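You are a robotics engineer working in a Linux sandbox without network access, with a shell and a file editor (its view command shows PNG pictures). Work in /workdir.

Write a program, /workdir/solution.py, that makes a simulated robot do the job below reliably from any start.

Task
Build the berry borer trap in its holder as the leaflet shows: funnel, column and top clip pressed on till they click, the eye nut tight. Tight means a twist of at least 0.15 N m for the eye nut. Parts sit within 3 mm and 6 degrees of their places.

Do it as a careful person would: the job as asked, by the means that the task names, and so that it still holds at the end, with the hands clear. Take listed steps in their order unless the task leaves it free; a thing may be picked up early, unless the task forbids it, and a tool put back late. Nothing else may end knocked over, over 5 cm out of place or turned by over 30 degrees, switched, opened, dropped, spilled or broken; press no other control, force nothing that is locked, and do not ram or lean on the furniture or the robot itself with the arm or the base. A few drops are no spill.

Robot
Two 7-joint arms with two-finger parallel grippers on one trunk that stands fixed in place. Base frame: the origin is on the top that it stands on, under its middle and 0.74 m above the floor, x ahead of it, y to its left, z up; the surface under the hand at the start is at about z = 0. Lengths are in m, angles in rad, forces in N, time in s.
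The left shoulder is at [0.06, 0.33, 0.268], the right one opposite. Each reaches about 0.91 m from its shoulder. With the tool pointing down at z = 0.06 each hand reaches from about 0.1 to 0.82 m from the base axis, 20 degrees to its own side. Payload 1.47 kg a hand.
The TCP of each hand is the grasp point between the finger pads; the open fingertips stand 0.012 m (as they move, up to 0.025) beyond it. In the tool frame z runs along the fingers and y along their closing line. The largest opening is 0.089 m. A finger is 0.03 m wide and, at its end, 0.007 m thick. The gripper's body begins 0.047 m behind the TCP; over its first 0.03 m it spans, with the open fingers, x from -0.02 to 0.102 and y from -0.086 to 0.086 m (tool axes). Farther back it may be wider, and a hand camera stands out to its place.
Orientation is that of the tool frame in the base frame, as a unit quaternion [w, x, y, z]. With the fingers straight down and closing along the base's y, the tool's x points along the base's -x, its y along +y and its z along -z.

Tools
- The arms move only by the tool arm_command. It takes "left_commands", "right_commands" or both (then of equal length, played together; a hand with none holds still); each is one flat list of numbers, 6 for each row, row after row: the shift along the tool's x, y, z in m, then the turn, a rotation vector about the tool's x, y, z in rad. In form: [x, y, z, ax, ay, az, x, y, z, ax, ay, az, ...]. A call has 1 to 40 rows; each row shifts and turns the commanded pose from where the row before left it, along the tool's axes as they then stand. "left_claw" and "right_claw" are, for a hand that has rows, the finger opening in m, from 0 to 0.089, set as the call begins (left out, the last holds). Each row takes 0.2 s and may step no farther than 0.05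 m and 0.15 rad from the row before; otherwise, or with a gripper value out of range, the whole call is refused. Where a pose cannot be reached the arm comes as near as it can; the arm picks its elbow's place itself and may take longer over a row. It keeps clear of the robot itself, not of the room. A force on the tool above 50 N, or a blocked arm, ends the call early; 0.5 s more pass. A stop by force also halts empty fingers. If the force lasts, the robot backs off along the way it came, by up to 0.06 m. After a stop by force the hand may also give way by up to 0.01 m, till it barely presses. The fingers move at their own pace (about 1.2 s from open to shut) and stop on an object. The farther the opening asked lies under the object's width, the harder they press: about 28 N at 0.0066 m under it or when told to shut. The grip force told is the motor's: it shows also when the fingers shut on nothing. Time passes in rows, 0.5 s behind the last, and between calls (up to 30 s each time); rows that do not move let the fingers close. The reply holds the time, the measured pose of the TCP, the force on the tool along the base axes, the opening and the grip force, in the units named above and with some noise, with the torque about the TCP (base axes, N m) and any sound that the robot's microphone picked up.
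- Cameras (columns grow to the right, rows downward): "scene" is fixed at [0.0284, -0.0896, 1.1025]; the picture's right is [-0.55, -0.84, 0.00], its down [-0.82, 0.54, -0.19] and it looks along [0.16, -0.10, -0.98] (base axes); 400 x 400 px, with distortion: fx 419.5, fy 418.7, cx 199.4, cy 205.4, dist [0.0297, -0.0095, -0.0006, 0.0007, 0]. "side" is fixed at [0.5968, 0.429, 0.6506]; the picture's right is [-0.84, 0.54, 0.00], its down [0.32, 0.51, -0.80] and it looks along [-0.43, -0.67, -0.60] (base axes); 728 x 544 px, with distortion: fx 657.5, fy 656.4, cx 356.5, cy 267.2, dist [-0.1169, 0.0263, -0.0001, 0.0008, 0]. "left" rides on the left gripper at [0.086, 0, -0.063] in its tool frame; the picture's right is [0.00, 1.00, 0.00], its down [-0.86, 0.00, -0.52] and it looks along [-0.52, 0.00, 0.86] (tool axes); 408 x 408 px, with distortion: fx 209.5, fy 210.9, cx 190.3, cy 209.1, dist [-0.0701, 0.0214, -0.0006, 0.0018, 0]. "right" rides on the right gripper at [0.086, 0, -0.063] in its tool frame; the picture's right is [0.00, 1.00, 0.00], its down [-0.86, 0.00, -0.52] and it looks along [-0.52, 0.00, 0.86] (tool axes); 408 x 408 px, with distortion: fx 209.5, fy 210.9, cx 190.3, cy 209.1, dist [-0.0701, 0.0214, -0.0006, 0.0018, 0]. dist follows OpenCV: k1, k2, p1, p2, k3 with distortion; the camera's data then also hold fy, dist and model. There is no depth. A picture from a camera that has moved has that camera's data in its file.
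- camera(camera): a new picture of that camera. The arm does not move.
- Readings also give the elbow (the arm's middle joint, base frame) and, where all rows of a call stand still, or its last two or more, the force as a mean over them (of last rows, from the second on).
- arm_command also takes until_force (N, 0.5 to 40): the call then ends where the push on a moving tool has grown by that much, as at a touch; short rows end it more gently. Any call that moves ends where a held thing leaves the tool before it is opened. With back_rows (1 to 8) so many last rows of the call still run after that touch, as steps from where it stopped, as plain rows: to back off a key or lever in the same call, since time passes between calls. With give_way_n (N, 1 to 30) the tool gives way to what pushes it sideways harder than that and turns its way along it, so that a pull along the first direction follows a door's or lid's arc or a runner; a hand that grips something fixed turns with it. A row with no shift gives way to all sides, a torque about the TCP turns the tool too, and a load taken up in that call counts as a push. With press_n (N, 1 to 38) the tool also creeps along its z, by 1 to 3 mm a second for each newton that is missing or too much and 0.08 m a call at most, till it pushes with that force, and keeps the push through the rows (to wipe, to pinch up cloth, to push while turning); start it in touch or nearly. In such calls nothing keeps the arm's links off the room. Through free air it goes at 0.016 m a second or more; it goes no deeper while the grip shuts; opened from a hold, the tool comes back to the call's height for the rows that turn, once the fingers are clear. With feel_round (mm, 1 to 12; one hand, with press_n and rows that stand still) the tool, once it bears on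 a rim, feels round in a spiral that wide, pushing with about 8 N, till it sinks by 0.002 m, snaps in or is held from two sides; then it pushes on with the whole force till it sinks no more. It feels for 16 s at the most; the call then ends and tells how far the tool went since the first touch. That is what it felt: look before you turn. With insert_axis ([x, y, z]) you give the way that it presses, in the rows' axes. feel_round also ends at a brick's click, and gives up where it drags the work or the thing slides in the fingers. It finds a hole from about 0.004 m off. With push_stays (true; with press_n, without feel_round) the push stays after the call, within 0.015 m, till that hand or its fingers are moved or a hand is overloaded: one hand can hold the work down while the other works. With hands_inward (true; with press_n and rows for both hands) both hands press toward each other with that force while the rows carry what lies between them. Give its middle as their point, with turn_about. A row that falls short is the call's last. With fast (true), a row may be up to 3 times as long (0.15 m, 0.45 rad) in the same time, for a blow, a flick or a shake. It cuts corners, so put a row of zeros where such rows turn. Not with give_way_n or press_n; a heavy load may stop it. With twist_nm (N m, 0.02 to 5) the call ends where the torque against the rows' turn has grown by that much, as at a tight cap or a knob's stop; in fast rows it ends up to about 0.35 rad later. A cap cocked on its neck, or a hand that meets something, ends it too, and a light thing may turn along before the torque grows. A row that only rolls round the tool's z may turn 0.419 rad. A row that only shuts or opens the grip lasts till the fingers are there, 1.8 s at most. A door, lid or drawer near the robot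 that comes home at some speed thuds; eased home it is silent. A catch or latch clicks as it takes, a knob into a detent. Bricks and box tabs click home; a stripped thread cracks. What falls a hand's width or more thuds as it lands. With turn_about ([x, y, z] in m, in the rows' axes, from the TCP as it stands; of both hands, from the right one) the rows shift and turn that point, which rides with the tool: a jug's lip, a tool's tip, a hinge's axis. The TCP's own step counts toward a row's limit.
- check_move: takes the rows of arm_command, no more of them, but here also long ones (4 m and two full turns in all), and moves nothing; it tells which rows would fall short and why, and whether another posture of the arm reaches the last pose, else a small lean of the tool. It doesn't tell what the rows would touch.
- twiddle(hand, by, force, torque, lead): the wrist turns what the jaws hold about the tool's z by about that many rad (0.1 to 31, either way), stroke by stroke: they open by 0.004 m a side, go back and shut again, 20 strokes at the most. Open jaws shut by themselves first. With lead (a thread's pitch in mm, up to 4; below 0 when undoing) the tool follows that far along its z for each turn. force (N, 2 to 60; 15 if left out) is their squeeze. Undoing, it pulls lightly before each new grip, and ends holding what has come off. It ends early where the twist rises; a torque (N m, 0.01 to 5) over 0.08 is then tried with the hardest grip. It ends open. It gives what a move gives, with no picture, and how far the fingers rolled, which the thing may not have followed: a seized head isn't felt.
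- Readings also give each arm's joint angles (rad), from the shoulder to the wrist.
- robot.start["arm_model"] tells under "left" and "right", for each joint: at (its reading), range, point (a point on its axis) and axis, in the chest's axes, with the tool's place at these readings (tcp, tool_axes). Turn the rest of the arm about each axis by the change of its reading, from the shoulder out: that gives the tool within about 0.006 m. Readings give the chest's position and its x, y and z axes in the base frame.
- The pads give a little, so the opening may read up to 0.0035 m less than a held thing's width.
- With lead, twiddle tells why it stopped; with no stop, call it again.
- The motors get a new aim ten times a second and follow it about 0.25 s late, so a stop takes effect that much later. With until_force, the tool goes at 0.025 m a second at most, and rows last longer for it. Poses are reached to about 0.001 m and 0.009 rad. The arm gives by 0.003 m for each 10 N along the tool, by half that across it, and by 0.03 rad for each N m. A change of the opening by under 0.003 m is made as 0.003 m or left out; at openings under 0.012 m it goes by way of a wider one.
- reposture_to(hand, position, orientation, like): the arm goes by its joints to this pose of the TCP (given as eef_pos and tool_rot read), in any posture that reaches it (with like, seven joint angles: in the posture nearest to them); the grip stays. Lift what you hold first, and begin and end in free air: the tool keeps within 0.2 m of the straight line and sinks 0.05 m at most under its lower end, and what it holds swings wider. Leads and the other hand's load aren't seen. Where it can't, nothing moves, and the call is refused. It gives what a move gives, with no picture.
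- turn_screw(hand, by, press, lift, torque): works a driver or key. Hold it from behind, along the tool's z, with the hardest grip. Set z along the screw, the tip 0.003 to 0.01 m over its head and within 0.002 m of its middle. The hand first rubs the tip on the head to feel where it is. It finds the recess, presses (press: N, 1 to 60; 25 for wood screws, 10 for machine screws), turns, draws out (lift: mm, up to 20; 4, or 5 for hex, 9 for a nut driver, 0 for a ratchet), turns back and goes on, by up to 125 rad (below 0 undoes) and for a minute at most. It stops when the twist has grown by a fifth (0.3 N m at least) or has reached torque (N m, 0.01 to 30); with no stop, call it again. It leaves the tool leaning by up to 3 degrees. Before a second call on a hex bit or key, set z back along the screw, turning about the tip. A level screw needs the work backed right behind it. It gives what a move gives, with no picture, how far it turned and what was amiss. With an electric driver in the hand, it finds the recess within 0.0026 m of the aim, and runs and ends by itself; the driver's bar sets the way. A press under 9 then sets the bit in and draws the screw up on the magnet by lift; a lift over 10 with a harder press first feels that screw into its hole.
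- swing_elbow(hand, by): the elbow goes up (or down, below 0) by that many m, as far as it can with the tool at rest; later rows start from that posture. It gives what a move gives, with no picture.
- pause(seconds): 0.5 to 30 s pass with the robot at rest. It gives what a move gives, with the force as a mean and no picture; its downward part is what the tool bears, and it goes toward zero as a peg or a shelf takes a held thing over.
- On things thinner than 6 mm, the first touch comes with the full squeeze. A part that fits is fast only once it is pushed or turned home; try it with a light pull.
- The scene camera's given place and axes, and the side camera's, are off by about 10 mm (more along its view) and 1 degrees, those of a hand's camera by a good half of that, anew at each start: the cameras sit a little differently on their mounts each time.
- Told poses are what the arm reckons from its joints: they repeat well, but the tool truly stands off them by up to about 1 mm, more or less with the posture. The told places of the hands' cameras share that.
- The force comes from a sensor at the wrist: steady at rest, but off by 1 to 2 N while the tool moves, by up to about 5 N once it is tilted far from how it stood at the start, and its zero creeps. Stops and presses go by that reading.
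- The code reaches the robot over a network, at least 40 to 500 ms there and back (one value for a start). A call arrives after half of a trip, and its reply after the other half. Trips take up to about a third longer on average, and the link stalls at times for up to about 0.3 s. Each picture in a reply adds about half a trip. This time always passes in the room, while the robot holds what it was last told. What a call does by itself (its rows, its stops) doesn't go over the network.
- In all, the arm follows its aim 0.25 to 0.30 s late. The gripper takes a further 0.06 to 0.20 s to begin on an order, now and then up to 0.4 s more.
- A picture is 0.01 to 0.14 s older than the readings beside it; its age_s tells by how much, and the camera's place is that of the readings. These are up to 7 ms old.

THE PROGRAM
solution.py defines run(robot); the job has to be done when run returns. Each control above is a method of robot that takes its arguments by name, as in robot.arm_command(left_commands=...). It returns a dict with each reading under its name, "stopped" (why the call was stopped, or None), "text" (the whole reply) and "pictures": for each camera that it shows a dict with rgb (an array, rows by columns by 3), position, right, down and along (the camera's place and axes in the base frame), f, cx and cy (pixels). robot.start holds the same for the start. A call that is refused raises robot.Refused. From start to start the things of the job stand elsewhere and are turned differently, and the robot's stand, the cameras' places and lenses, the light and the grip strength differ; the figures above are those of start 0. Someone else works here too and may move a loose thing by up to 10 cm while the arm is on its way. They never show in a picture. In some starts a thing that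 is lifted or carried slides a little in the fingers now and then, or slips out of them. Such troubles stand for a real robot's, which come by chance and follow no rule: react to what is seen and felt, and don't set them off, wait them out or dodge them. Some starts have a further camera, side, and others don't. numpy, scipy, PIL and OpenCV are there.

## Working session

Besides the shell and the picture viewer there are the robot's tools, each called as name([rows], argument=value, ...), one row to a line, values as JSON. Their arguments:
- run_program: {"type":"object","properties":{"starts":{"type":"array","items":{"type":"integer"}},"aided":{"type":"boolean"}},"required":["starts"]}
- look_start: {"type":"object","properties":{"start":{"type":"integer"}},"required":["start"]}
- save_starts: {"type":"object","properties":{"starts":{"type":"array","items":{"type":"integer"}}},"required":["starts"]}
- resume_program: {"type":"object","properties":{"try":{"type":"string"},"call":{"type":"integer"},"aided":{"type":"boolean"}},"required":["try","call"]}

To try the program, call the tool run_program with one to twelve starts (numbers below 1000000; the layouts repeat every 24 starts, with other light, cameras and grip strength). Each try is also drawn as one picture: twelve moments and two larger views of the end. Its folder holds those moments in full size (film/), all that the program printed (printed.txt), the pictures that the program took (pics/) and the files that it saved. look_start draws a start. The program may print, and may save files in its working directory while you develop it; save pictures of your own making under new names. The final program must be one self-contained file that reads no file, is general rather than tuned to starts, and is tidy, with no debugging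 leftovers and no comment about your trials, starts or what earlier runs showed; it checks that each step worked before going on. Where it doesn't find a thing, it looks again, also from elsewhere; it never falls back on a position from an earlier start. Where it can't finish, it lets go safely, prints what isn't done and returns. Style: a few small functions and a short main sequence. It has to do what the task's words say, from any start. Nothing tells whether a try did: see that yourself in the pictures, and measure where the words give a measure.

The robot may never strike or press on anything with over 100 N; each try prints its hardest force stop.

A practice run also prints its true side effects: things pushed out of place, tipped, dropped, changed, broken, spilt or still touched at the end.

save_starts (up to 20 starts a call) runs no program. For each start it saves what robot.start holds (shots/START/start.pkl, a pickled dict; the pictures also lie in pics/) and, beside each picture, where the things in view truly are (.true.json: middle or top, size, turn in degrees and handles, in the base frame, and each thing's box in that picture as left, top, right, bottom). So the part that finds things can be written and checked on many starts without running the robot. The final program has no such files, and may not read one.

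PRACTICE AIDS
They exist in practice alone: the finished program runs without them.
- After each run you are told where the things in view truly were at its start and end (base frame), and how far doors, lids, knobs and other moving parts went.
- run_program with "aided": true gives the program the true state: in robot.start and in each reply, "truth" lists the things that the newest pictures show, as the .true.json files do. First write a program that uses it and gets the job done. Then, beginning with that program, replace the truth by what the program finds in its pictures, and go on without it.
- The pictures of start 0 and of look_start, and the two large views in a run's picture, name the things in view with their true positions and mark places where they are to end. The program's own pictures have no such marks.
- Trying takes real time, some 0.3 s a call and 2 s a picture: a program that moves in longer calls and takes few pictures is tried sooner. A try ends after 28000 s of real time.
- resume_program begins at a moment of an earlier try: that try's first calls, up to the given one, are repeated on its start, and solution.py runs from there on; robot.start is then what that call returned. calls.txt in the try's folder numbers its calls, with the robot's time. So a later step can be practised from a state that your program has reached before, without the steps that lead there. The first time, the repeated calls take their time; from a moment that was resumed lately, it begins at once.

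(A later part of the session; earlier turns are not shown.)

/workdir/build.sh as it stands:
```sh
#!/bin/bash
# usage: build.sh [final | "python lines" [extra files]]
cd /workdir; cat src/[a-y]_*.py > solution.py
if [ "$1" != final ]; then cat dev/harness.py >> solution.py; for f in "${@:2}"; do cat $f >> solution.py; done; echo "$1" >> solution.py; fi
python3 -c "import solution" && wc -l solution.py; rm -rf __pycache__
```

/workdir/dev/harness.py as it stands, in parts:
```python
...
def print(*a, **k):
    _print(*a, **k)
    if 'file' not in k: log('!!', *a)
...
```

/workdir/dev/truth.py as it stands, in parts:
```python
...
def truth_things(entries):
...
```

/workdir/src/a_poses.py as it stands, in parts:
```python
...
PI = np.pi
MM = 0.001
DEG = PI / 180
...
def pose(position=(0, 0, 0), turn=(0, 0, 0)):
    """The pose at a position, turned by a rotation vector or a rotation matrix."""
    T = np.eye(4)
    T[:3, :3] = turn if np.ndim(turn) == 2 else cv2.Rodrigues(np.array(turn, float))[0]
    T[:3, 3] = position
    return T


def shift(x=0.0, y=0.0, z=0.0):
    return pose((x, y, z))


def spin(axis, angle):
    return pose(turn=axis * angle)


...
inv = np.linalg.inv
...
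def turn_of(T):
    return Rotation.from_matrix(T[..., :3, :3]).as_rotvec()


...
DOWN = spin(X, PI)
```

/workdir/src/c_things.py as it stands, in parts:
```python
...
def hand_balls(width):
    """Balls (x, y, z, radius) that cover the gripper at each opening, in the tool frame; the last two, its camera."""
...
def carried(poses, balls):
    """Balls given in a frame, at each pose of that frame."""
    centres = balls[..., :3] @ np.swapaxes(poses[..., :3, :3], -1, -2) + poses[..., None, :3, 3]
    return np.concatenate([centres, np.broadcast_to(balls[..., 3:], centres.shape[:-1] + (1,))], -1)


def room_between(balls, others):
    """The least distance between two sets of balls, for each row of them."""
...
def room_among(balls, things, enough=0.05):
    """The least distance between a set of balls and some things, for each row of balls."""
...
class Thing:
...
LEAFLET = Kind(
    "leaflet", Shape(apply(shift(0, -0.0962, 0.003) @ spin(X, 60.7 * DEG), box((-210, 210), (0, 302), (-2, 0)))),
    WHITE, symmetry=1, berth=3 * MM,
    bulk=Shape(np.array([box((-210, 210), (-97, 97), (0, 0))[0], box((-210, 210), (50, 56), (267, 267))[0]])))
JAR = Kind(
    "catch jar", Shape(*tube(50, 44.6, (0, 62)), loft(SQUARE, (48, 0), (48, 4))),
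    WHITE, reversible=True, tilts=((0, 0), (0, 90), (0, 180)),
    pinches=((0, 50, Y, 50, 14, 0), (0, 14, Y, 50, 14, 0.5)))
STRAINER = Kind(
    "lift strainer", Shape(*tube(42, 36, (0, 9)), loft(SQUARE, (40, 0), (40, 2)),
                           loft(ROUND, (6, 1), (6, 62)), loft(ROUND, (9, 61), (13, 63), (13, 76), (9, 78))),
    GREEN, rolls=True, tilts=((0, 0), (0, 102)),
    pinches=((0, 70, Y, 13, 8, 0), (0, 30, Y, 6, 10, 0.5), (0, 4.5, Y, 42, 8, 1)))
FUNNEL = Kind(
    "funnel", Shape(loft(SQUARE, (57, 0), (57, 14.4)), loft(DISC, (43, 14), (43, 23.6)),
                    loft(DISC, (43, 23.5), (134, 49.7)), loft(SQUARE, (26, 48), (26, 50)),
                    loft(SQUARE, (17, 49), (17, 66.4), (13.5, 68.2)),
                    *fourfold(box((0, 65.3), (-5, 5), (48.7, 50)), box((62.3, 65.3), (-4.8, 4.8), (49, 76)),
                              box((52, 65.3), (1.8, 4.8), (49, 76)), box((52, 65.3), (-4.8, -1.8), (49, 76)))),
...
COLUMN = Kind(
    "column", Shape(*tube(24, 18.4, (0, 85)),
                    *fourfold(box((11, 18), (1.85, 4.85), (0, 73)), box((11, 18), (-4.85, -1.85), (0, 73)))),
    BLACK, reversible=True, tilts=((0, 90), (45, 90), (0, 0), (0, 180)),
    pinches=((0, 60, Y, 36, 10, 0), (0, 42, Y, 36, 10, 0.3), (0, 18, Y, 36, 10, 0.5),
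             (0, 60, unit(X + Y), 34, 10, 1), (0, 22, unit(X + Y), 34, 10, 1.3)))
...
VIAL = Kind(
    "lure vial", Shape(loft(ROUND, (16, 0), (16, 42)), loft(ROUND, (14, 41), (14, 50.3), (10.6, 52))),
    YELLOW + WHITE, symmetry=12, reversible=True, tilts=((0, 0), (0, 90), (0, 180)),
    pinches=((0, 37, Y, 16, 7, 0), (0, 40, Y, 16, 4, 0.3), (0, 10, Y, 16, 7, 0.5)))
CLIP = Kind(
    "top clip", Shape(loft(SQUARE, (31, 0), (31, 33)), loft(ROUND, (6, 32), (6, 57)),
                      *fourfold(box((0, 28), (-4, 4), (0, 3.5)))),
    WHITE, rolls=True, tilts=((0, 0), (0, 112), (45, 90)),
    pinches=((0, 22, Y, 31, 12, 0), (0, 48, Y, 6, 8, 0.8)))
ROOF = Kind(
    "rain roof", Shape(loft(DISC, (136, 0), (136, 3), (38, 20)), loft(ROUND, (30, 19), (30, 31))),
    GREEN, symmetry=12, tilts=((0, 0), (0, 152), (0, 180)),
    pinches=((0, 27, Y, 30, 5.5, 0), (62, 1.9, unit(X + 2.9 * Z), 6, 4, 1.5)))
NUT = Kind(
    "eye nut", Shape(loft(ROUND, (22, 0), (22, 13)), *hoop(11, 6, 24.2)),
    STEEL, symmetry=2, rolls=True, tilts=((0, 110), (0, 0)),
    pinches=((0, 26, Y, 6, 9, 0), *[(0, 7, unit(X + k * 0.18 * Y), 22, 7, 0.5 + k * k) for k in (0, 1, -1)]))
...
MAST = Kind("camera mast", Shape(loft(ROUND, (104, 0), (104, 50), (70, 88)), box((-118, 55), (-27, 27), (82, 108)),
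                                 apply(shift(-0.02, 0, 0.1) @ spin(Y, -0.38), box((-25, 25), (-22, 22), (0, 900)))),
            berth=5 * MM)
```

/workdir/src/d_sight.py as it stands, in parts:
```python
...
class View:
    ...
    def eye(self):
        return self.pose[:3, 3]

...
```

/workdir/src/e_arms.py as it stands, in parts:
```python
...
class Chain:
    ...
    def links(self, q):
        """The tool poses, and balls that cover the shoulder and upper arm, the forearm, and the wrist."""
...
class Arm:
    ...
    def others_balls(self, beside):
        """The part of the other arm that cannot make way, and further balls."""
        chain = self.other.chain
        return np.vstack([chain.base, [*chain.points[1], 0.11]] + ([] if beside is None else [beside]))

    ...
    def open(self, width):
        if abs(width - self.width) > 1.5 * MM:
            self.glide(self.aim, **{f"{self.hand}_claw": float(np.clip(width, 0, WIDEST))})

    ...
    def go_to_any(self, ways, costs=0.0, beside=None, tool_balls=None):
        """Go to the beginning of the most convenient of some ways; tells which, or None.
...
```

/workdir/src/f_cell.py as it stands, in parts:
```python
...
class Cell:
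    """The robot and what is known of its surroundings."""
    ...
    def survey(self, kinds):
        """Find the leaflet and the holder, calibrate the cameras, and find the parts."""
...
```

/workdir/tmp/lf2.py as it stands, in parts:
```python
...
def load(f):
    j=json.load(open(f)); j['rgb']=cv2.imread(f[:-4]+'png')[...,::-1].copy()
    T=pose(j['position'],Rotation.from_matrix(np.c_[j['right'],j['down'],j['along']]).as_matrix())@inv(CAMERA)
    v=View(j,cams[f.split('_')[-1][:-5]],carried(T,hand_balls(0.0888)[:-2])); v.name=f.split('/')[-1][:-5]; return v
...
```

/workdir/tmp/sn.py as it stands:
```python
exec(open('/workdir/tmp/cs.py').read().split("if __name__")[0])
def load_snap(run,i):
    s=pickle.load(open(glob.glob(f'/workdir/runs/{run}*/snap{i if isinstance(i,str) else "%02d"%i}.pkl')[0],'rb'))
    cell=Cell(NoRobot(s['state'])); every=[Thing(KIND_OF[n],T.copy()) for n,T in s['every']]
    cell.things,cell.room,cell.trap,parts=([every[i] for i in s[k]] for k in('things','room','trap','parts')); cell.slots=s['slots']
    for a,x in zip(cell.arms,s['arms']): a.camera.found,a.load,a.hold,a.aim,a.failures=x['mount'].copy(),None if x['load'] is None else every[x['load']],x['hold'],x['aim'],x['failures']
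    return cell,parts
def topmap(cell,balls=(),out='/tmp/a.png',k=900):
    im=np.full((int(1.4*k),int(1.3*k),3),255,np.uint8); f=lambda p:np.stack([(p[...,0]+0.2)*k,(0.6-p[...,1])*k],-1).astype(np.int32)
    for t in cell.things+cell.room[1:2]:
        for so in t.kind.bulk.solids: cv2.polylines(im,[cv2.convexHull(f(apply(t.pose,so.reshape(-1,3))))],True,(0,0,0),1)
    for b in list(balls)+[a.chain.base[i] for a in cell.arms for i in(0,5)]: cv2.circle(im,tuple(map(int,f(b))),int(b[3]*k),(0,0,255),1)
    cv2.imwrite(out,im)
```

```bash
cd /workdir && export OMP_NUM_THREADS=1 OPENBLAS_NUM_THREADS=1 && cat > tmp/m7.py <<'EOF'
exec(open('/workdir/tmp/sn.py').read())
cell,parts=load_snap('031_start117',3); arm=cell.arms[0]
print([ (t.name,t.pose[:3,3].round(2),t.pose[:3,1].round(2)) for t in cell.room+cell.things[:2]])
L=[json.loads(l) for l in open('runs/031_start117/legs.txt')]; print(L[0].keys())
for k,d in enumerate(L):
    T,u,fo,w=arm.chain.links(np.array(d['left'])[None])
    if min(np.linalg.norm(T[0,:3,3]-p) for p in ([0.369,0.2406,0.2588],[0.3371,0.2212,0.3212]))<0.004: print(k,np.round(d['left'],2),u[0].round(2).tolist(),fo[0].round(2).tolist())
ims=[cv2.resize(cv2.imread(f'runs/032_start117/pics/{n}_right.png'),(600,600)) for n in ('023','035','039')]
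cv2.imwrite('/tmp/a.png',np.hstack(ims))
EOF
python3 tmp/m7.py | head
```

```text
[('bench', array([0., 0., 0.]), array([0., 1., 0.])), ('wall', array([ 0.09,  0.5 , -0.  ]), array([ 0.19,  0.98, -0.  ])), ('camera mast', array([0., 0., 0.]), array([0., 1., 0.])), ('leaflet', array([ 0.62,  0.21, -0.  ]), array([ 0.19,  0.98, -0.01]))]
dict_keys(['hand', 'left', 'right', 'like', 'w', 'dt', 'got'])
179 [ 0.36 -0.78  0.25  2.74 -0.52  0.98 -1.48] [[0.05, 0.3, 0.27, 0.07], [0.07, 0.36, 0.27, 0.07], [0.0, 0.35, 0.35, 0.08], [-0.05, 0.36, 0.44, 0.08]] [[-0.1, 0.38, 0.51, 0.1], [-0.03, 0.34, 0.5, 0.1], [0.05, 0.29, 0.48, 0.08], [0.12, 0.25, 0.47, 0.08]]
180 [ 0.36 -0.78  0.25  2.74 -0.52  0.98 -1.48] [[0.05, 0.3, 0.27, 0.07], [0.07, 0.36, 0.27, 0.07], [0.0, 0.35, 0.35, 0.08], [-0.05, 0.36, 0.44, 0.08]] [[-0.1, 0.38, 0.51, 0.1], [-0.03, 0.34, 0.5, 0.1], [0.05, 0.29, 0.48, 0.08], [0.12, 0.25, 0.47, 0.08]]
181 [ 0.36 -0.78  0.25  2.74 -0.52  0.98 -1.48] [[0.05, 0.3, 0.27, 0.07], [0.07, 0.36, 0.27, 0.07], [0.0, 0.35, 0.35, 0.08], [-0.05, 0.36, 0.44, 0.08]] [[-0.1, 0.38, 0.51, 0.1], [-0.03, 0.34, 0.5, 0.1], [0.05, 0.29, 0.48, 0.08], [0.12, 0.25, 0.47, 0.08]]
182 [ 0.36 -0.78  0.25  2.74 -0.52  0.98 -1.48] [[0.05, 0.3, 0.27, 0.07], [0.07, 0.36, 0.27, 0.07], [0.0, 0.35, 0.35, 0.08], [-0.05, 0.36, 0.44, 0.08]] [[-0.1, 0.38, 0.51, 0.1], [-0.03, 0.34, 0.5, 0.1], [0.05, 0.29, 0.48, 0.08], [0.12, 0.25, 0.47, 0.08]]
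183 [ 0.36 -0.78  0.25  2.74 -0.52  0.98 -1.48] [[0.05, 0.3, 0.27, 0.07], [0.07, 0.36, 0.27, 0.07], [0.0, 0.35, 0.35, 0.08], [-0.05, 0.36, 0.44, 0.08]] [[-0.1, 0.38, 0.51, 0.1], [-0.03, 0.34, 0.5, 0.1], [0.05, 0.29, 0.48, 0.08], [0.12, 0.25, 0.47, 0.08]]
184 [ 0.36 -0.78  0.25  2.74 -0.52  0.98 -1.48] [[0.05, 0.3, 0.27, 0.07], [0.07, 0.36, 0.27, 0.07], [0.0, 0.35, 0.35, 0.08], [-0.05, 0.36, 0.44, 0.08]] [[-0.1, 0.38, 0.51, 0.1], [-0.03, 0.34, 0.5, 0.1], [0.05, 0.29, 0.48, 0.08], [0.12, 0.25, 0.47, 0.08]]
185 [ 0.36 -0.78  0.25  2.74 -0.52  0.98 -1.48] [[0.05, 0.3, 0.27, 0.07], [0.07, 0.36, 0.27, 0.07], [0.0, 0.35, 0.35, 0.08], [-0.05, 0.36, 0.44, 0.08]] [[-0.1, 0.38, 0.51, 0.1], [-0.03, 0.34, 0.5, 0.1], [0.05, 0.29, 0.48, 0.08], [0.12, 0.25, 0.47, 0.08]]
186 [ 0.36 -0.78  0.25  2.74 -0.52  0.98 -1.48] [[0.05, 0.3, 0.27, 0.07], [0.07, 0.36, 0.27, 0.07], [0.0, 0.35, 0.35, 0.08], [-0.05, 0.36, 0.44, 0.08]] [[-0.1, 0.38, 0.51, 0.1], [-0.03, 0.34, 0.5, 0.1], [0.05, 0.29, 0.48, 0.08], [0.12, 0.25, 0.47, 0.08]]Exception ignored on flushing sys.stdout:
BrokenPipeError: [Errno 32] Broken pipe
```

View /tmp/a.png

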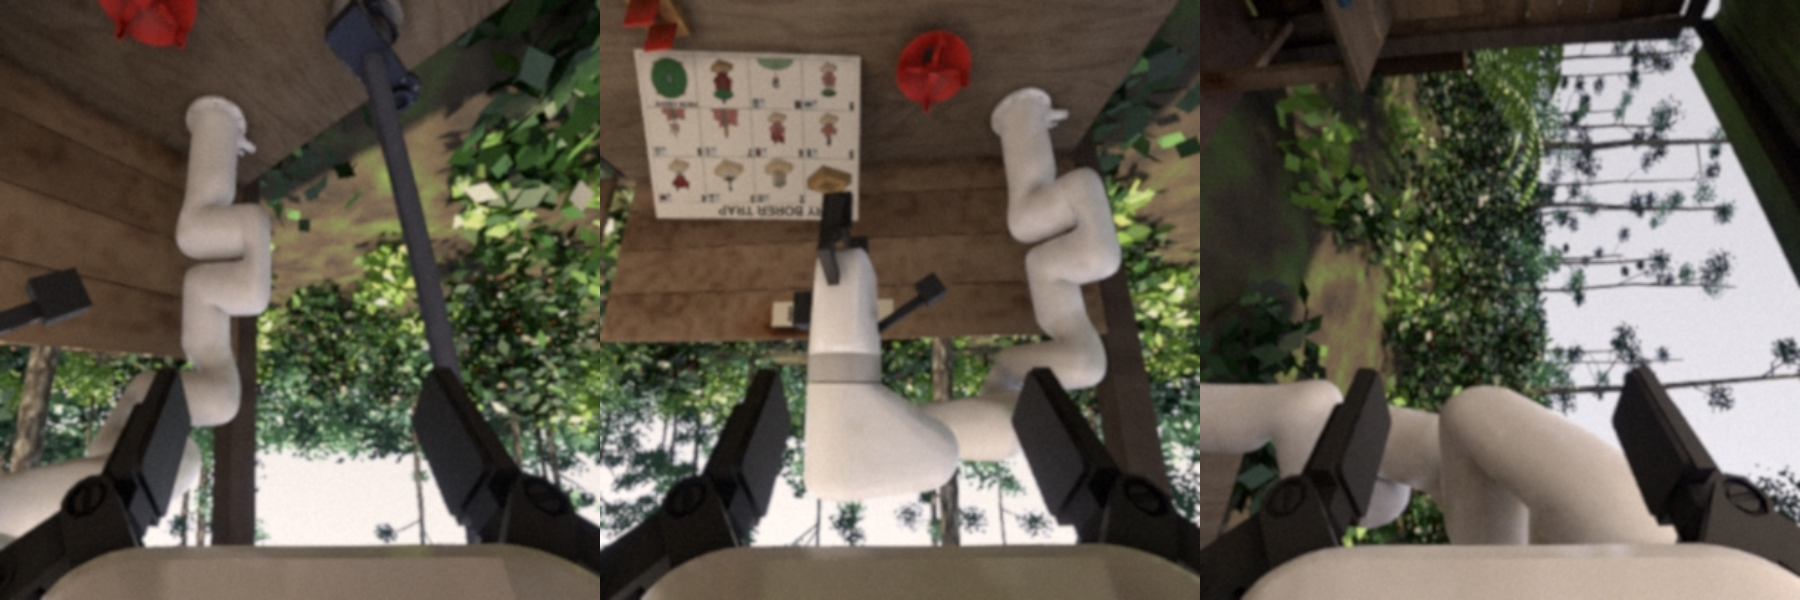

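```bash
cd /workdir && export OMP_NUM_THREADS=1 OPENBLAS_NUM_THREADS=1 && cat > tmp/m7.py <<'EOF'
exec(open('/workdir/tmp/sn.py').read())
R=[]
for n in sorted(int(x) for x in os.listdir('shots')):
    th=truth_things([t for f in glob.glob(f'/workdir/shots/{n}/pics/*.true.json') for t in json.load(open(f))['things']])
    l=[t for t in th if t.kind is LEAFLET]
    if l: b=l[0].pose[:3,1]; R.append((n%24,n,round(np.arctan2(b[1],b[0])/DEG)))
for k in range(24): print(k,[r[2] for r in R if r[0]==k])
EOF
python3 tmp/m7.py; grep -n "== \|REFUSED\|!!" runs/055_start418/trace.txt | cut -c1-110 | awk '{$1=""; print}' | uniq -c | tail -40; cat dev/truth.py | head -40
```

```text
0 [-13, -13, -13, -13, -13, -13]
1 [11, 11, 11, 11, 11, 11]
2 [7, 7, 7, 7, 7, 7]
3 [1, 1, 1, 1, 1, 1]
4 [52, 52, 52, 52, 52]
5 [4, 4, 4, 4, 4, 4]
6 [-11, -11, -11, -11, -11, -11]
7 [11, 11, 11, 11, 11, 11]
8 [53, 53, 53, 53, 53, 53, 53, 53]
9 [-6, -6, -6, -6, -6, -6, -6]
10 [6, 6, 6, 6, 6, 6, 6, 6]
11 [18, 18, 18, 18, 18, 18, 18]
12 [49, 50, 49, 49, 49]
13 [5, 5, 5, 5, 5, 5, 5]
14 [1, 1, 1, 1, 1, 1, 1]
15 [6, 6, 6, 6, 6, 6, 6]
16 [12, 12, 12, 12, 12, 12]
17 [7, 7, 7, 7, 7, 7]
18 [-3, -3, -3, -3, -3, -3]
19 [50, 50, 50, 50, 50, 50]
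20 [4, 4, 4, 4, 4, 4]
21 [79, 79, 79, 79, 79, 79, 79, 79]
22 [22, 22, 22, 22, 22, 22]
23 [-9, -9, -9, -9, -9, -9]
      1  STEP 0 catch jar after call 32 clock 60 cpu 20
      1  STEP 1 lift strainer after call 56 clock 114 cpu 23
      1  STEP 2 funnel after call 80 clock 153 cpu 27
      1  STEP 3 column after call 110 clock 205 cpu 31
      1  STEP 4 vane after call 154 clock 289 cpu 37
      1  STEP 5 vane after call 180 clock 332 cpu 40
      1  STEP 6 vane after call 205 clock 380 cpu 43
      1  STEP 7 vane after call 245 clock 454 cpu 48
      6  REFUSED reposture_to right pick>go_to_any>make_room>retire>go it found no way there; nothing moved
      1  STEP 8 lure vial after call 271 clock 504 cpu 51
      1  the lure vial is not where it was
      1  STEP 9 top clip after call 319 clock 591 cpu 65
      1  STEP 10 rain roof after call 352 clock 651 cpu 69
      1  the rain roof is not where it was
      1  STEP 11 eye nut after call 402 clock 737 cpu 84
     15  REFUSED reposture_to right pick>go it found no way there; nothing moved
      1  the eye nut could not be picked
     17  REFUSED reposture_to right pick>go it found no way there; nothing moved
      1  the eye nut could not be picked
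     18  REFUSED reposture_to right pick>go it found no way there; nothing moved
      1  the eye nut could not be picked
     16  REFUSED reposture_to right pick>go it found no way there; nothing moved
      1  the eye nut could not be picked
     14  REFUSED reposture_to right pick>go it found no way there; nothing moved
      1  the eye nut could not be picked
     17  REFUSED reposture_to right pick>go it found no way there; nothing moved
      1  the eye nut could not be picked
     16  REFUSED reposture_to right pick>go it found no way there; nothing moved
      1  the eye nut could not be picked
     18  REFUSED reposture_to right pick>go it found no way there; nothing moved
      1  the eye nut could not be picked
     15  REFUSED reposture_to right pick>go it found no way there; nothing moved
      1  the eye nut could not be picked
     15  REFUSED reposture_to right pick>go it found no way there; nothing moved
      1  the eye nut could not be picked
      1  Stopped: the eye nut could not be handled. Not done: eye nut.
      1  REFUSED reposture_to left run>run>stand_clear>retire>go it found no way there; nothing moved
      1  END calls 565 cpu 224
# things from the true state (development only)
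def truth_things(entries):
    K={k.name:k for k in (JAR,STRAINER,FUNNEL,COLUMN,VANE,VIAL,CLIP,ROOF,NUT,LEAFLET)}
    alias={'trap vane':'vane','trap funnel':'funnel','slotted column':'column'}
    seen={}
    for t in entries: seen[t['name'],tuple(t['centre']) if t['name']=='trap vane' else 0]=t
    out=[]
    for t in seen.values():
        k=K.get(alias.get(t['name'],t['name']))
        if k is None: continue
        T=pose(t['centre'],Z*t['yaw']*DEG)
        if k is COLUMN: T=T@spin(Y,t['tilt']*DEG)@shift(z=-0.0425)
        elif k is NUT: T=T@spin(X,t['tilt']*DEG)@shift(z=-0.019); T[2,3]-=0.0004
        else: T[2,3]=t['foot_top_z'][0]
        out.append(Thing(k,T))
    v=[t for t in out if t.kind is VANE]
    if len(v)==4:
        P=np.array([t.pose[:3,3] for t in v]); c=P.mean(0); d=unit(np.linalg.svd(P-c)[2][0]); lf=[t for t in out if t.kind is LEAFLET]
        if d@(lf[0].pose[:3,1] if lf else X)<0: d=-d
        out.append(Thing(RACK,pose((c-0.018*d)*[1,1,0],np.c_[np.cross(d,Z),d,Z])))
    return out
def shot_truth(n):
    n={4:52,36:60}.get(n,n)
    n=n if os.path.isdir(f'/workdir/shots/{n}') else {4:52}.get(n%24,n%24)
    return truth_things([t for f in glob.glob(f'/workdir/shots/{n}/pics/*.true.json') for t in json.load(open(f))['things']])
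```

```bash
cd /workdir && export OMP_NUM_THREADS=1 OPENBLAS_NUM_THREADS=1 && cat > tmp/m8.py <<'EOF'
exec(open('/workdir/tmp/sn.py').read())
cell,parts=load_snap('055_start418',11); mast=[Thing(MAST,np.eye(4))]
rows=[]
for f in sorted(glob.glob('runs/0[3-5]*/legs.txt')):
    seen=set()
    for l in open(f):
        d=json.loads(l); i=d['hand']=='right'; arm=cell.arms[i]; o=arm.other; q=np.array(d['like'])[None]
        k=(i,'refused' in d)+tuple(q[0].round(2))
        if k in seen: continue
        seen.add(k)
        T,u,fo,w=arm.chain.links(q); h=carried(T,hand_balls(d['w'][i]))
        To,uo,foo,wo=o.chain.links(np.array(d[o.hand])[None]); ho=carried(To,hand_balls(d['w'][1-i]))[0]
        lo=np.vstack([uo[0],foo[0],wo[0]]); ls=np.concatenate([u,fo,w],1); al=np.concatenate([ls,h],1)
        rows.append([room_among(al,mast,0.2)[0],room_between(al,arm.others_balls(None))[0],min(room_between(al,lo)[0],room_between(ls,ho)[0]),min(room_between(np.concatenate([w,h],1),arm.chain.base)[0],room_between(np.concatenate([w,h],1),u)[0]),'refused' in d])
R=np.array(rows); pickle.dump(R,open('/tmp/R.pkl','wb')); print(len(R),R[:,-1].sum())
for c,name in enumerate(('mast','fixed','arm','own')):
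    others=np.delete(R[:,:4],c,1).min(1)>0.035 if name!='fixed' else R[:,[0,3]].min(1)>0.02
    print(name,[(lo,int(m.sum()),int(R[m,-1].sum())) for lo in range(-10,70,5) for m in [others&(R[:,c]>=lo*MM)&(R[:,c]<(lo+5)*MM)]])
EOF
python3 tmp/m8.py
```

```text
8750 376.0
mast [(-10, 0, 0), (-5, 0, 0), (0, 1, 1), (5, 2, 0), (10, 16, 4), (15, 14, 0), (20, 21, 1), (25, 15, 0), (30, 34, 0), (35, 43, 1), (40, 33, 0), (45, 30, 0), (50, 30, 0), (55, 42, 1), (60, 52, 0), (65, 35, 0)]
fixed [(-10, 0, 0), (-5, 0, 0), (0, 1, 0), (5, 5, 2), (10, 1, 0), (15, 26, 10), (20, 35, 7), (25, 34, 5), (30, 35, 3), (35, 32, 4), (40, 26, 0), (45, 33, 4), (50, 39, 0), (55, 54, 0), (60, 37, 0), (65, 59, 3)]
arm [(-10, 0, 0), (-5, 0, 0), (0, 2, 1), (5, 6, 2), (10, 47, 13), (15, 65, 19), (20, 59, 13), (25, 86, 31), (30, 96, 21), (35, 79, 10), (40, 91, 10), (45, 91, 2), (50, 85, 0), (55, 91, 0), (60, 108, 3), (65, 147, 0)]
own [(-10, 0, 0), (-5, 0, 0), (0, 4, 3), (5, 3, 0), (10, 7, 0), (15, 9, 0), (20, 4, 0), (25, 15, 0), (30, 18, 0), (35, 17, 0), (40, 17, 1), (45, 26, 0), (50, 30, 0), (55, 41, 0), (60, 47, 0), (65, 51, 1)]
```

```bash
cd /workdir && cat runs/053_start416/printed.txt; python3 - <<'EOF'
import cv2,glob,numpy as np
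fs=sorted(glob.glob('/workdir/runs/053_start416/pics/*.png'))
print(len(fs))
fs=fs[22:52]
ims=[cv2.putText(cv2.resize(cv2.imread(f),(330,330)),f.split('/')[-1],(5,20),0,0.6,(0,0,255),2) for f in fs]
cv2.imwrite('/tmp/a.png',np.vstack([np.hstack(ims[i:i+6]) for i in range(0,30,6)]))
EOF
```

```text
the right hand got no hold of the lift strainer
the lift strainer is not where it was
the right hand got no hold of the lift strainer
the right hand got no hold of the lift strainer
the right hand got no hold of the lift strainer
the right hand got no hold of the lift strainer
120
```

View /tmp/a.png

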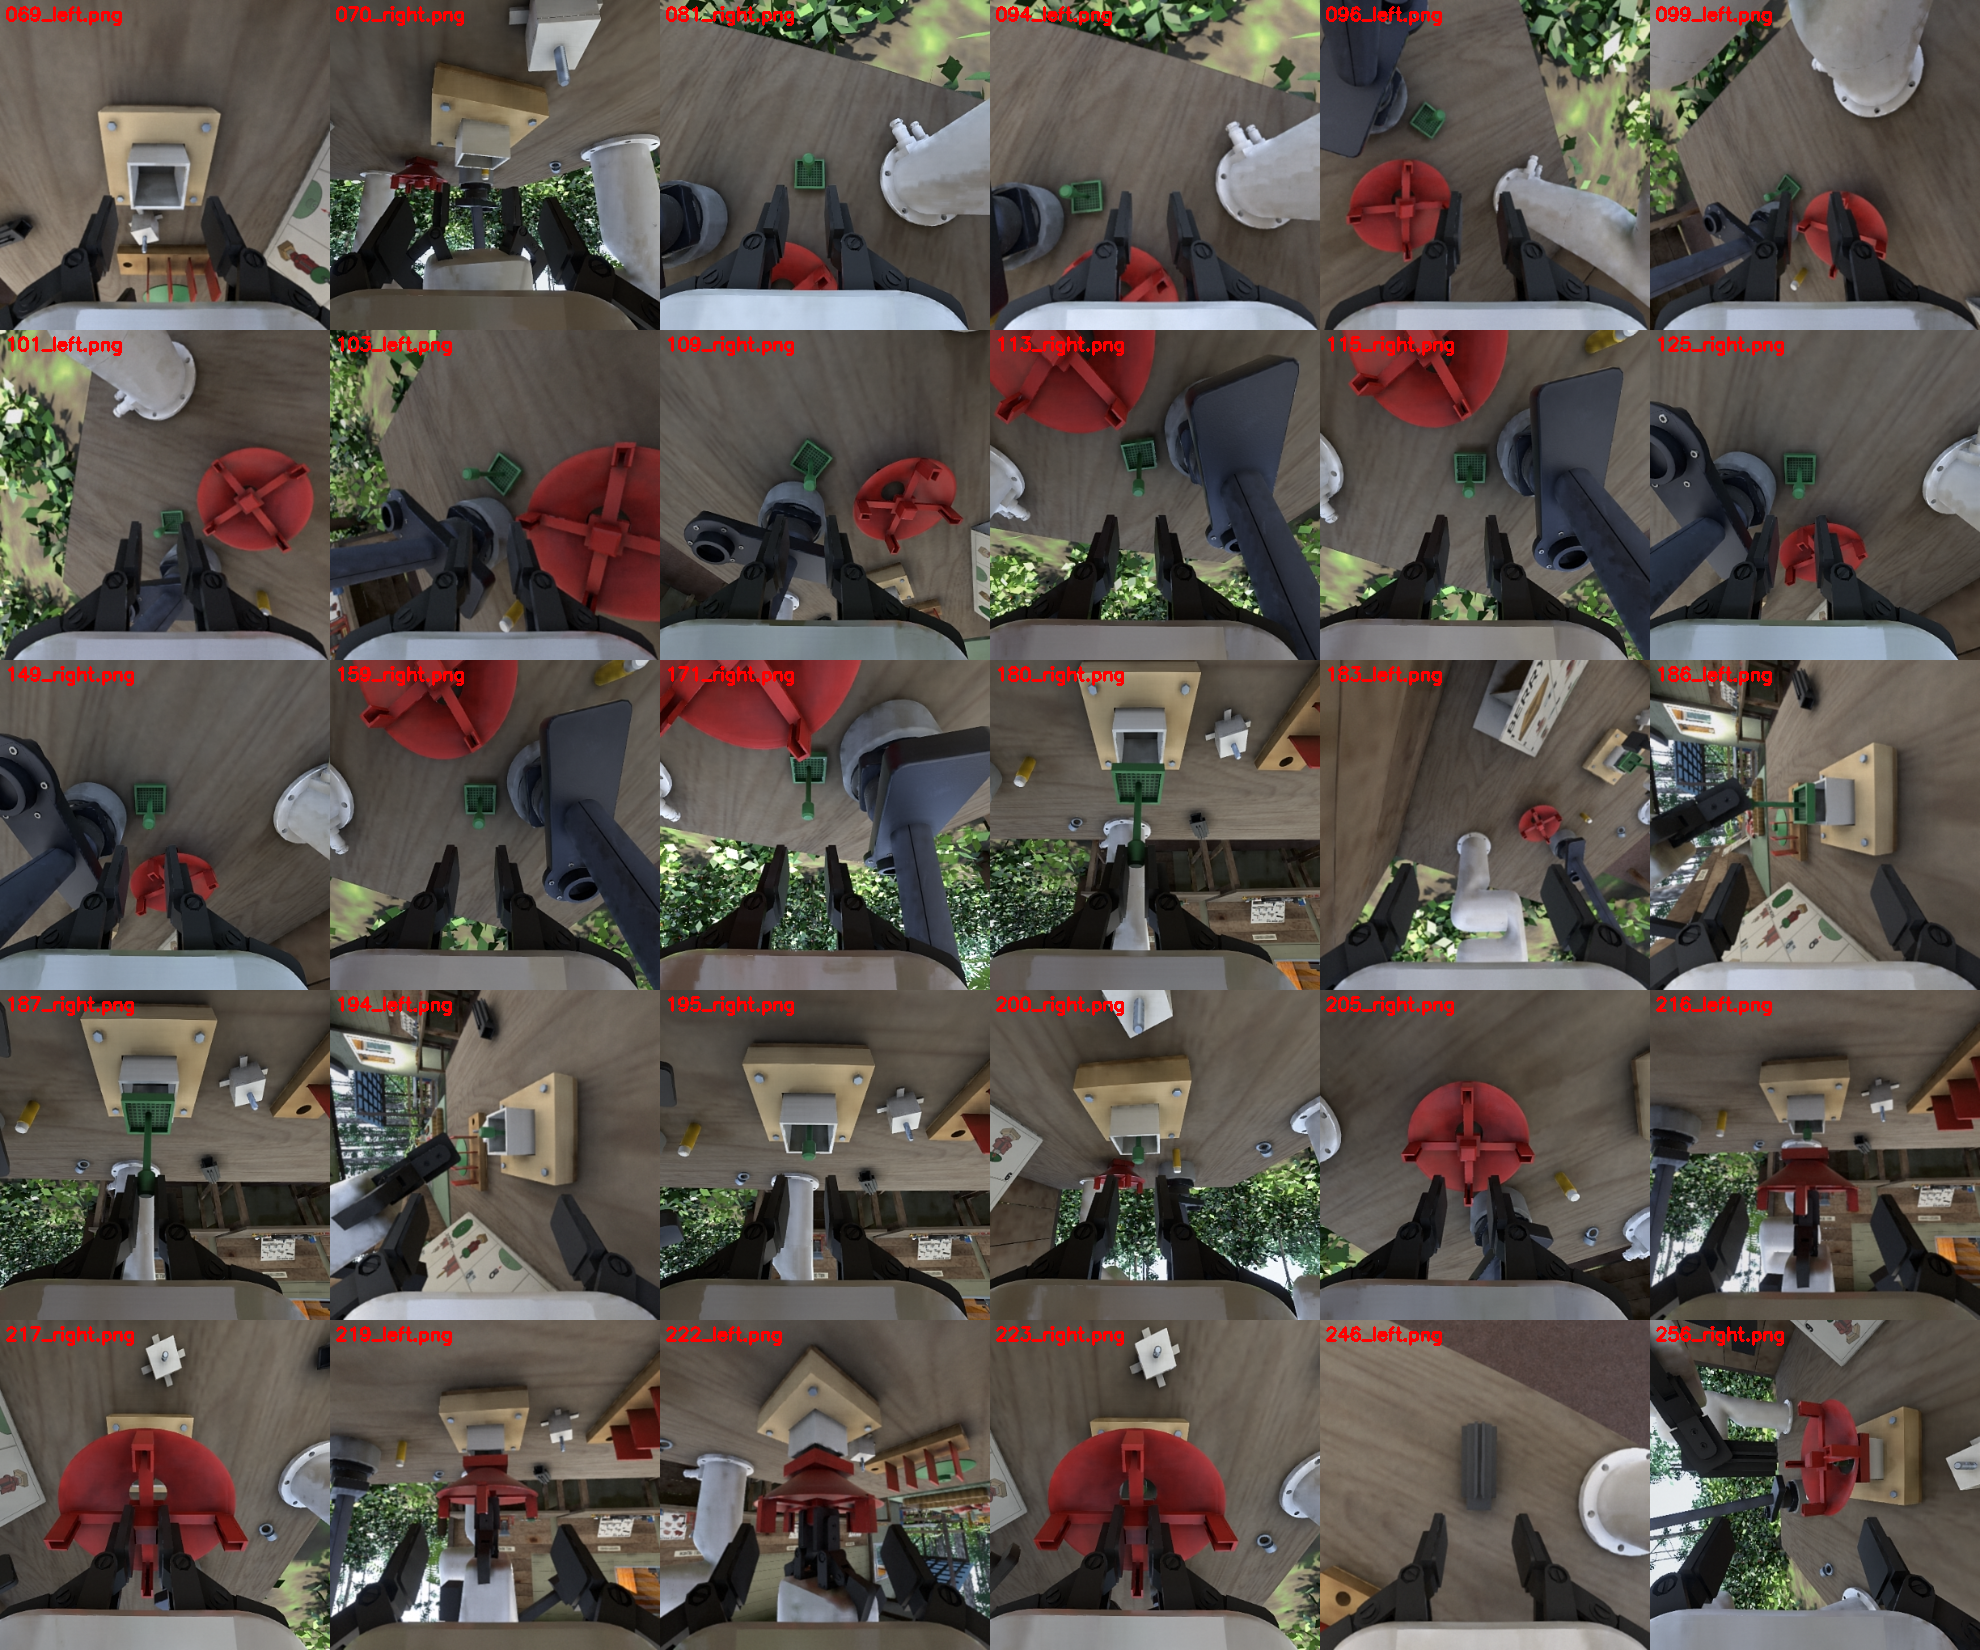

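```bash
cd /workdir && cp solution.py old/solution_053_check.py && cat dev/harness.py | head -90; ls dev
```

```text
# ================================================================ dev harness (not in the final program)
import json, pickle, time, os, sys, traceback, glob
np.set_printoptions(precision=4, suppress=True, linewidth=200)
KIND_OF = {v.name: v for v in list(globals().values()) if isinstance(v, Kind)}
DEV = dict(resume=None, stop=None, n=0, parts=[], cases=0, after=None, t0=time.process_time())
_trace = None
def log(*a):
    global _trace
    if _trace is None: _trace = open('trace.txt', 'w')
    print(*a, file=_trace, flush=True)
def stack_names():
    return '>'.join(f.name for f in traceback.extract_stack()[:-2] if f.name in globals() or f.name in dir(Arm) + dir(Cell))
class Tap:
    def __init__(s, robot): s.robot, s.start, s.Refused = robot, robot.start, robot.Refused
    def __getattr__(s, name):
        f = getattr(s.robot, name)
        def g(**k):
            who = stack_names().split('mount>')[-1].split('survey>')[-1].replace('>go_to_any>travel','>go').replace('>glide','').replace('persist>', '').replace('set_part>', '').replace('>go_by_joints', '').replace('>run_joints', '').replace('>_dev_steer', '').replace('>call', '').replace('>steer', '').replace('>find_way>go_by_joints', '')
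            hand = k.get('hand') or k.get('camera') or ('left' if 'left_commands' in k else 'right')
            opts = {a: (np.round(b, 4).tolist() if not isinstance(b, str) else b) for a, b in k.items() if a not in ('hand', 'camera', 'position', 'orientation', 'like') and 'commands' not in a}
            rows = np.reshape(k.get(hand + '_commands', []), (-1, 6))
            if len(rows) > 1 or rows.any(): opts['rows'] = f"{len(rows)}:{(rows.sum(0)[:3] * 1000).round(1).tolist()}{(rows.sum(0)[3:] / DEG).round(1).tolist()}"
            cpu = time.process_time() - DEV.get('cpu', 0); last = DEV.get('last', s.start)
            leg = dict(hand=hand, left=last['left_joint angles'], right=last['right_joint angles'], like=k.get('like'), w=(last['left_width'], last['right_width']))
            try: r = f(**k)
            except s.robot.Refused as e:
                if name == 'reposture_to': print(json.dumps(dict(leg, refused=str(e))), file=open('legs.txt', 'a'))
                log('   REFUSED', name, hand, who, str(e)[:160]); raise
            finally: DEV['cpu'] = time.process_time()
            if name == 'reposture_to': print(json.dumps(dict(leg, dt=r['clock'] - last['clock'] - min(cpu, 30), got=r[hand + '_joint angles'])), file=open('legs.txt', 'a'))
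            if name != 'camera': DEV['last'] = r
            DEV['n'] += 1
            extra = ''
            if name != 'camera':
                extra = f"t{r['clock']:.0f} p{(np.array(r[hand + '_eef_pos']) * 1000).round(1).tolist()} w{r[hand + '_width'] * 1000:.1f} F{r[hand + '_force']}" + (f" T{r[hand + '_wrist_torque']}" if 'twist_nm' in k or name == 'twiddle' else '')
                notes = [l for l in r['text'].splitlines() if not l.startswith(('left_', 'right_', 'chest', 'clock', 'truth')) and 'joints allow' not in l]
                extra += ' ' + ' | '.join(notes).replace("the force on the tool changed by as much as was asked; the commanded pose now lies on the row's line, as far along as the tool got",'FORCE')[:260]
            log(DEV['n'], name[:6], hand[0].upper(), who, opts or '', extra)
            return r
        return g
_view_init = View.__init__
def _init(self, picture, mount, robot_balls):
    _view_init(self, picture, mount, robot_balls)
    self.raw = dict({k: v for k, v in picture.items() if k != 'rgb'}, png=cv2.imencode('.png', picture['rgb'])[1], balls=robot_balls, n=DEV['n'])
View.__init__ = _init
def snapshot(cell, extra=()):
    every = list({id(t): t for t in cell.things + cell.room + cell.trap + DEV['parts'] + list(extra)}.values())
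    ix = lambda ts: [every.index(t) for t in ts]
    return dict(every=[(t.name, t.pose.copy()) for t in every], things=ix(cell.things), room=ix(cell.room), trap=ix(cell.trap), parts=ix(DEV['parts']), extra=ix(extra),
                slots=cell.slots, state={k: v for k, v in cell.state.items() if k != 'pictures'}, n=DEV['n'],
                arms=[dict(mount=a.camera.found.copy(), bench=a.camera.bench_colour, load=every.index(a.load) if a.load else None, hold=a.hold, aim=a.aim, failures=list(a.failures)) for a in cell.arms])
def restore(cell, s):
    every = [Thing(KIND_OF[n], T.copy()) for n, T in s['every']]
    cell.things, cell.room, cell.trap, DEV['parts'], extra = ([every[i] for i in s[k]] for k in ('things', 'room', 'trap', 'parts', 'extra'))
    cell.slots = s['slots']
    for a, d in zip(cell.arms, s['arms']):
        a.camera.found, a.load, a.hold, a.aim, a.failures = d['mount'].copy(), None if d['load'] is None else every[d['load']], d['hold'], d['aim'], d['failures']
        a.camera.bench_colour = d.get('bench', np.array([4.7, 0.1, 0.17]))
    return extra
def pack(cell, views): return [dict(v.raw, arm=[a.camera for a in cell.arms].index(v.camera), drift=v.drift.found.copy()) for v in views]
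def case(kind, cell, part, views, call, **more):
    d = dict(kind=kind, before=snapshot(cell, [part]), views=pack(cell, views), who=stack_names(), **more)
    before, t = part.pose.copy(), time.process_time()
    DEV['ratings'] = []
    result = call()
    d.update(after=snapshot(cell, [part]), result=result, drifts=[v.drift.found.copy() for v in views], ratings=DEV['ratings'])
    DEV['cases'] += 1
    pickle.dump(d, open(f"case{DEV['cases']:03d}.pkl", 'wb'))
    D = inv(before) @ part.pose
    log(f"   CASE {DEV['cases']} {kind} {part.name}: {result} ratings {np.round(DEV['ratings'], 2).tolist()} moved {((part.middle - apply(before, part.kind.shape.middle)) * 1000).round(1).tolist()} turned {(turn_of(D) / DEG).round(1).tolist()} cpu {time.process_time() - t:.1f}")
    return result
_search = search
def search(*a, **k):
    r = _search(*a, **k); DEV.setdefault('ratings', []).append(r); return r
_see_again, _see_load, _is_seated, _survey, _mount, _run, _find = Cell.see_again, Cell.see_load, is_seated, Cell.survey, mount, run, Cell.find
Cell.see_again = lambda cell, part, views: case('again', cell, part, views, lambda: _see_again(cell, part, views))
Cell.see_load = lambda cell, arm, views: case('load', cell, arm.load, views, lambda: _see_load(cell, arm, views))
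def is_seated(cell, step, part, views): return case('seated', cell, part, views, lambda: _is_seated(cell, step, part, views), step=DEV['step'])
_seek, _best_sighting = Cell.seek, best_sighting
def _dev_find(cell, kind, views):
    DEV['ratings'] = []; DEV['views'] = views; DEV['cell'] = cell
    thing = _find(cell, kind, views)
    log(f"   FOUND {thing.name} at {(thing.middle * 1000).round().tolist()} lean {lean_of(thing.pose) / DEG:.0f} best {max(DEV['ratings'], default=0):.2f} of {len(DEV['ratings'])}")
    return thing
Cell.find = _dev_find
def best_sighting(kind, places, spots, views, others):
    t, cell = time.process_time(), DEV['cell']
    rating, thing = _best_sighting(kind, places, spots, views, others)
collect1.py
ex1.py
ex2.py
ex3.py
ex4.py
exlib.py
harness.py
holders.pkl
kin1.py
lib0.py
mock.py
models.py
nut1.py
nut2.py
p0_geom.py
p1_shape.py
st1.py
st12.py
st2.py
st3.py
st4.py
st5.py
truth.py
vane1.py
view0.py
```

```bash
cd /workdir && rm old/solution_053_check.py && cat > dev/mast1.py <<'EOF'
def _run(robot):
    cell = Cell(robot); L, R = cell.arms; rng = np.random.default_rng(1); out = []
    cell.survey([FUNNEL, ROOF, JAR, COLUMN, CLIP, STRAINER, VIAL, NUT])
    for k in range(70):
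        az = rng.uniform(-2.2, 2.2); d = np.array([np.cos(az), np.sin(az), 0]); z = rng.choice([0.03, 0.03, 0.07, 0.07, 0.12])
        tilt = rng.choice([0, 0, 0.3, 0.7]); roll = rng.integers(4) * PI / 2 + rng.choice([0, 0, PI / 4]); width = rng.choice([0.02, 0.03, 0.064])
        T = pose(0.19 * d + z * Z) @ spin(Z, az) @ spin(Y, tilt) @ DOWN @ spin(Z, roll)
        up = shift(z=0.17 - z) @ T
        for arm in ((L, R) if (az > 0) == (rng.random() < 0.7) else (R, L)):
            if arm.go_to_any(up[None, None]) is not None: break
        else: continue
        arm.open(width)
        way = [arm.aim, T] + [pose(-0.004 * i * d) @ T for i in range(1, 40)]
        rows = [inv(a) @ b for a, b in zip(way, way[1:])]
        r = robot.robot.check_move(**{f"{arm.hand}_commands": [round(float(v), 7) for row in rows for v in (*row[:3, 3], *turn_of(row))]})
        out.append(dict(hand=arm.hand, q=arm.posture, way=way, width=arm.width, text=r['text'], az=az, z=z, tilt=tilt, roll=roll))
        if k < 2: print(r)
    pickle.dump(out, open('probe.pkl', 'wb'))
EOF
./build.sh "" dev/mast1.py
```

```text
1967 solution.py
```

run_program(starts=[0])

```text
start 0: the program ran to its end; ended at 348 s after 202 calls; force stops 0; side effects: none; picture: runs/056_start0/film.png
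truly, at the start (base frame, m): catch jar middle [0.076, -0.177, 0.031], turned -82.0 degrees; lift strainer middle [0.363, -0.137, 0.039], turned -136.0 degrees; trap vane middle [0.261, -0.43, 0.04], turned -92.0 degrees; trap vane middle [0.297, -0.431, 0.04], turned -92.0 degrees; trap vane middle [0.333, -0.432, 0.04], turned -92.0 degrees; trap vane middle [0.369, -0.434, 0.04], turned -92.0 degrees; lure vial middle [0.215, -0.116, 0.026], turned -127.0 degrees; rain roof middle [0.27, -0.628, 0.016], turned 155.0 degrees; trap funnel middle [0.296, 0.083, 0.038], turned 99.0 degrees; slotted column middle [0.392, -0.321, 0.018], turned 104.0 degrees; top clip middle [0.189, -0.304, 0.029], turned -143.0 degrees; eye nut middle [0.247, -0.065, 0.008], turned 54.0 degrees; leaflet middle [0.579, -0.318, 0.133], turned -103.0 degrees
truly, at the end (base frame, m): catch jar middle [0.076, -0.177, 0.031], turned -82.0 degrees; lift strainer middle [0.363, -0.137, 0.039], turned -136.0 degrees; trap vane middle [0.261, -0.43, 0.04], turned -92.0 degrees; trap vane middle [0.297, -0.431, 0.04], turned -92.0 degrees; trap vane middle [0.333, -0.432, 0.04], turned -92.0 degrees; trap vane middle [0.369, -0.434, 0.04], turned -92.0 degrees; lure vial middle [0.215, -0.116, 0.026], turned -127.0 degrees; rain roof middle [0.27, -0.628, 0.016], turned 155.0 degrees; trap funnel middle [0.296, 0.083, 0.038], turned 99.0 degrees; slotted column middle [0.392, -0.321, 0.018], turned 104.0 degrees; top clip middle [0.189, -0.304, 0.029], turned -143.0 degrees; eye nut middle [0.247, -0.065, 0.008], turned 54.0 degrees
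{'stopped': None, 'text': "left hand would fall short: row 37, 38, 39, 40 (row 37: the arm would meet the robot's body; short by 0.004 m and 0.0 rad; no clear posture reaches the last pose from here)", 'left hand would fall short': "row 37, 38, 39, 40 (row 37: the arm would meet the robot's body; short by 0.004 m and 0.0 rad; no clear posture reaches the last pose from here)", 'pictures': {}}
{'stopped': None, 'text': "right hand would fall short: row 32, 33, 34, 35, 36, 37, 38, 39, 40 (row 32: the arm would meet the robot's body; short by 0.003 m and 0.0 rad; no clear posture reaches the last pose from here)", 'right hand would fall short': "row 32, 33, 34, 35, 36, 37, 38, 39, 40 (row 32: the arm would meet the robot's body; short by 0.003 m and 0.0 rad; no clear posture reaches the last pose from here)", 'pictures': {}}
```

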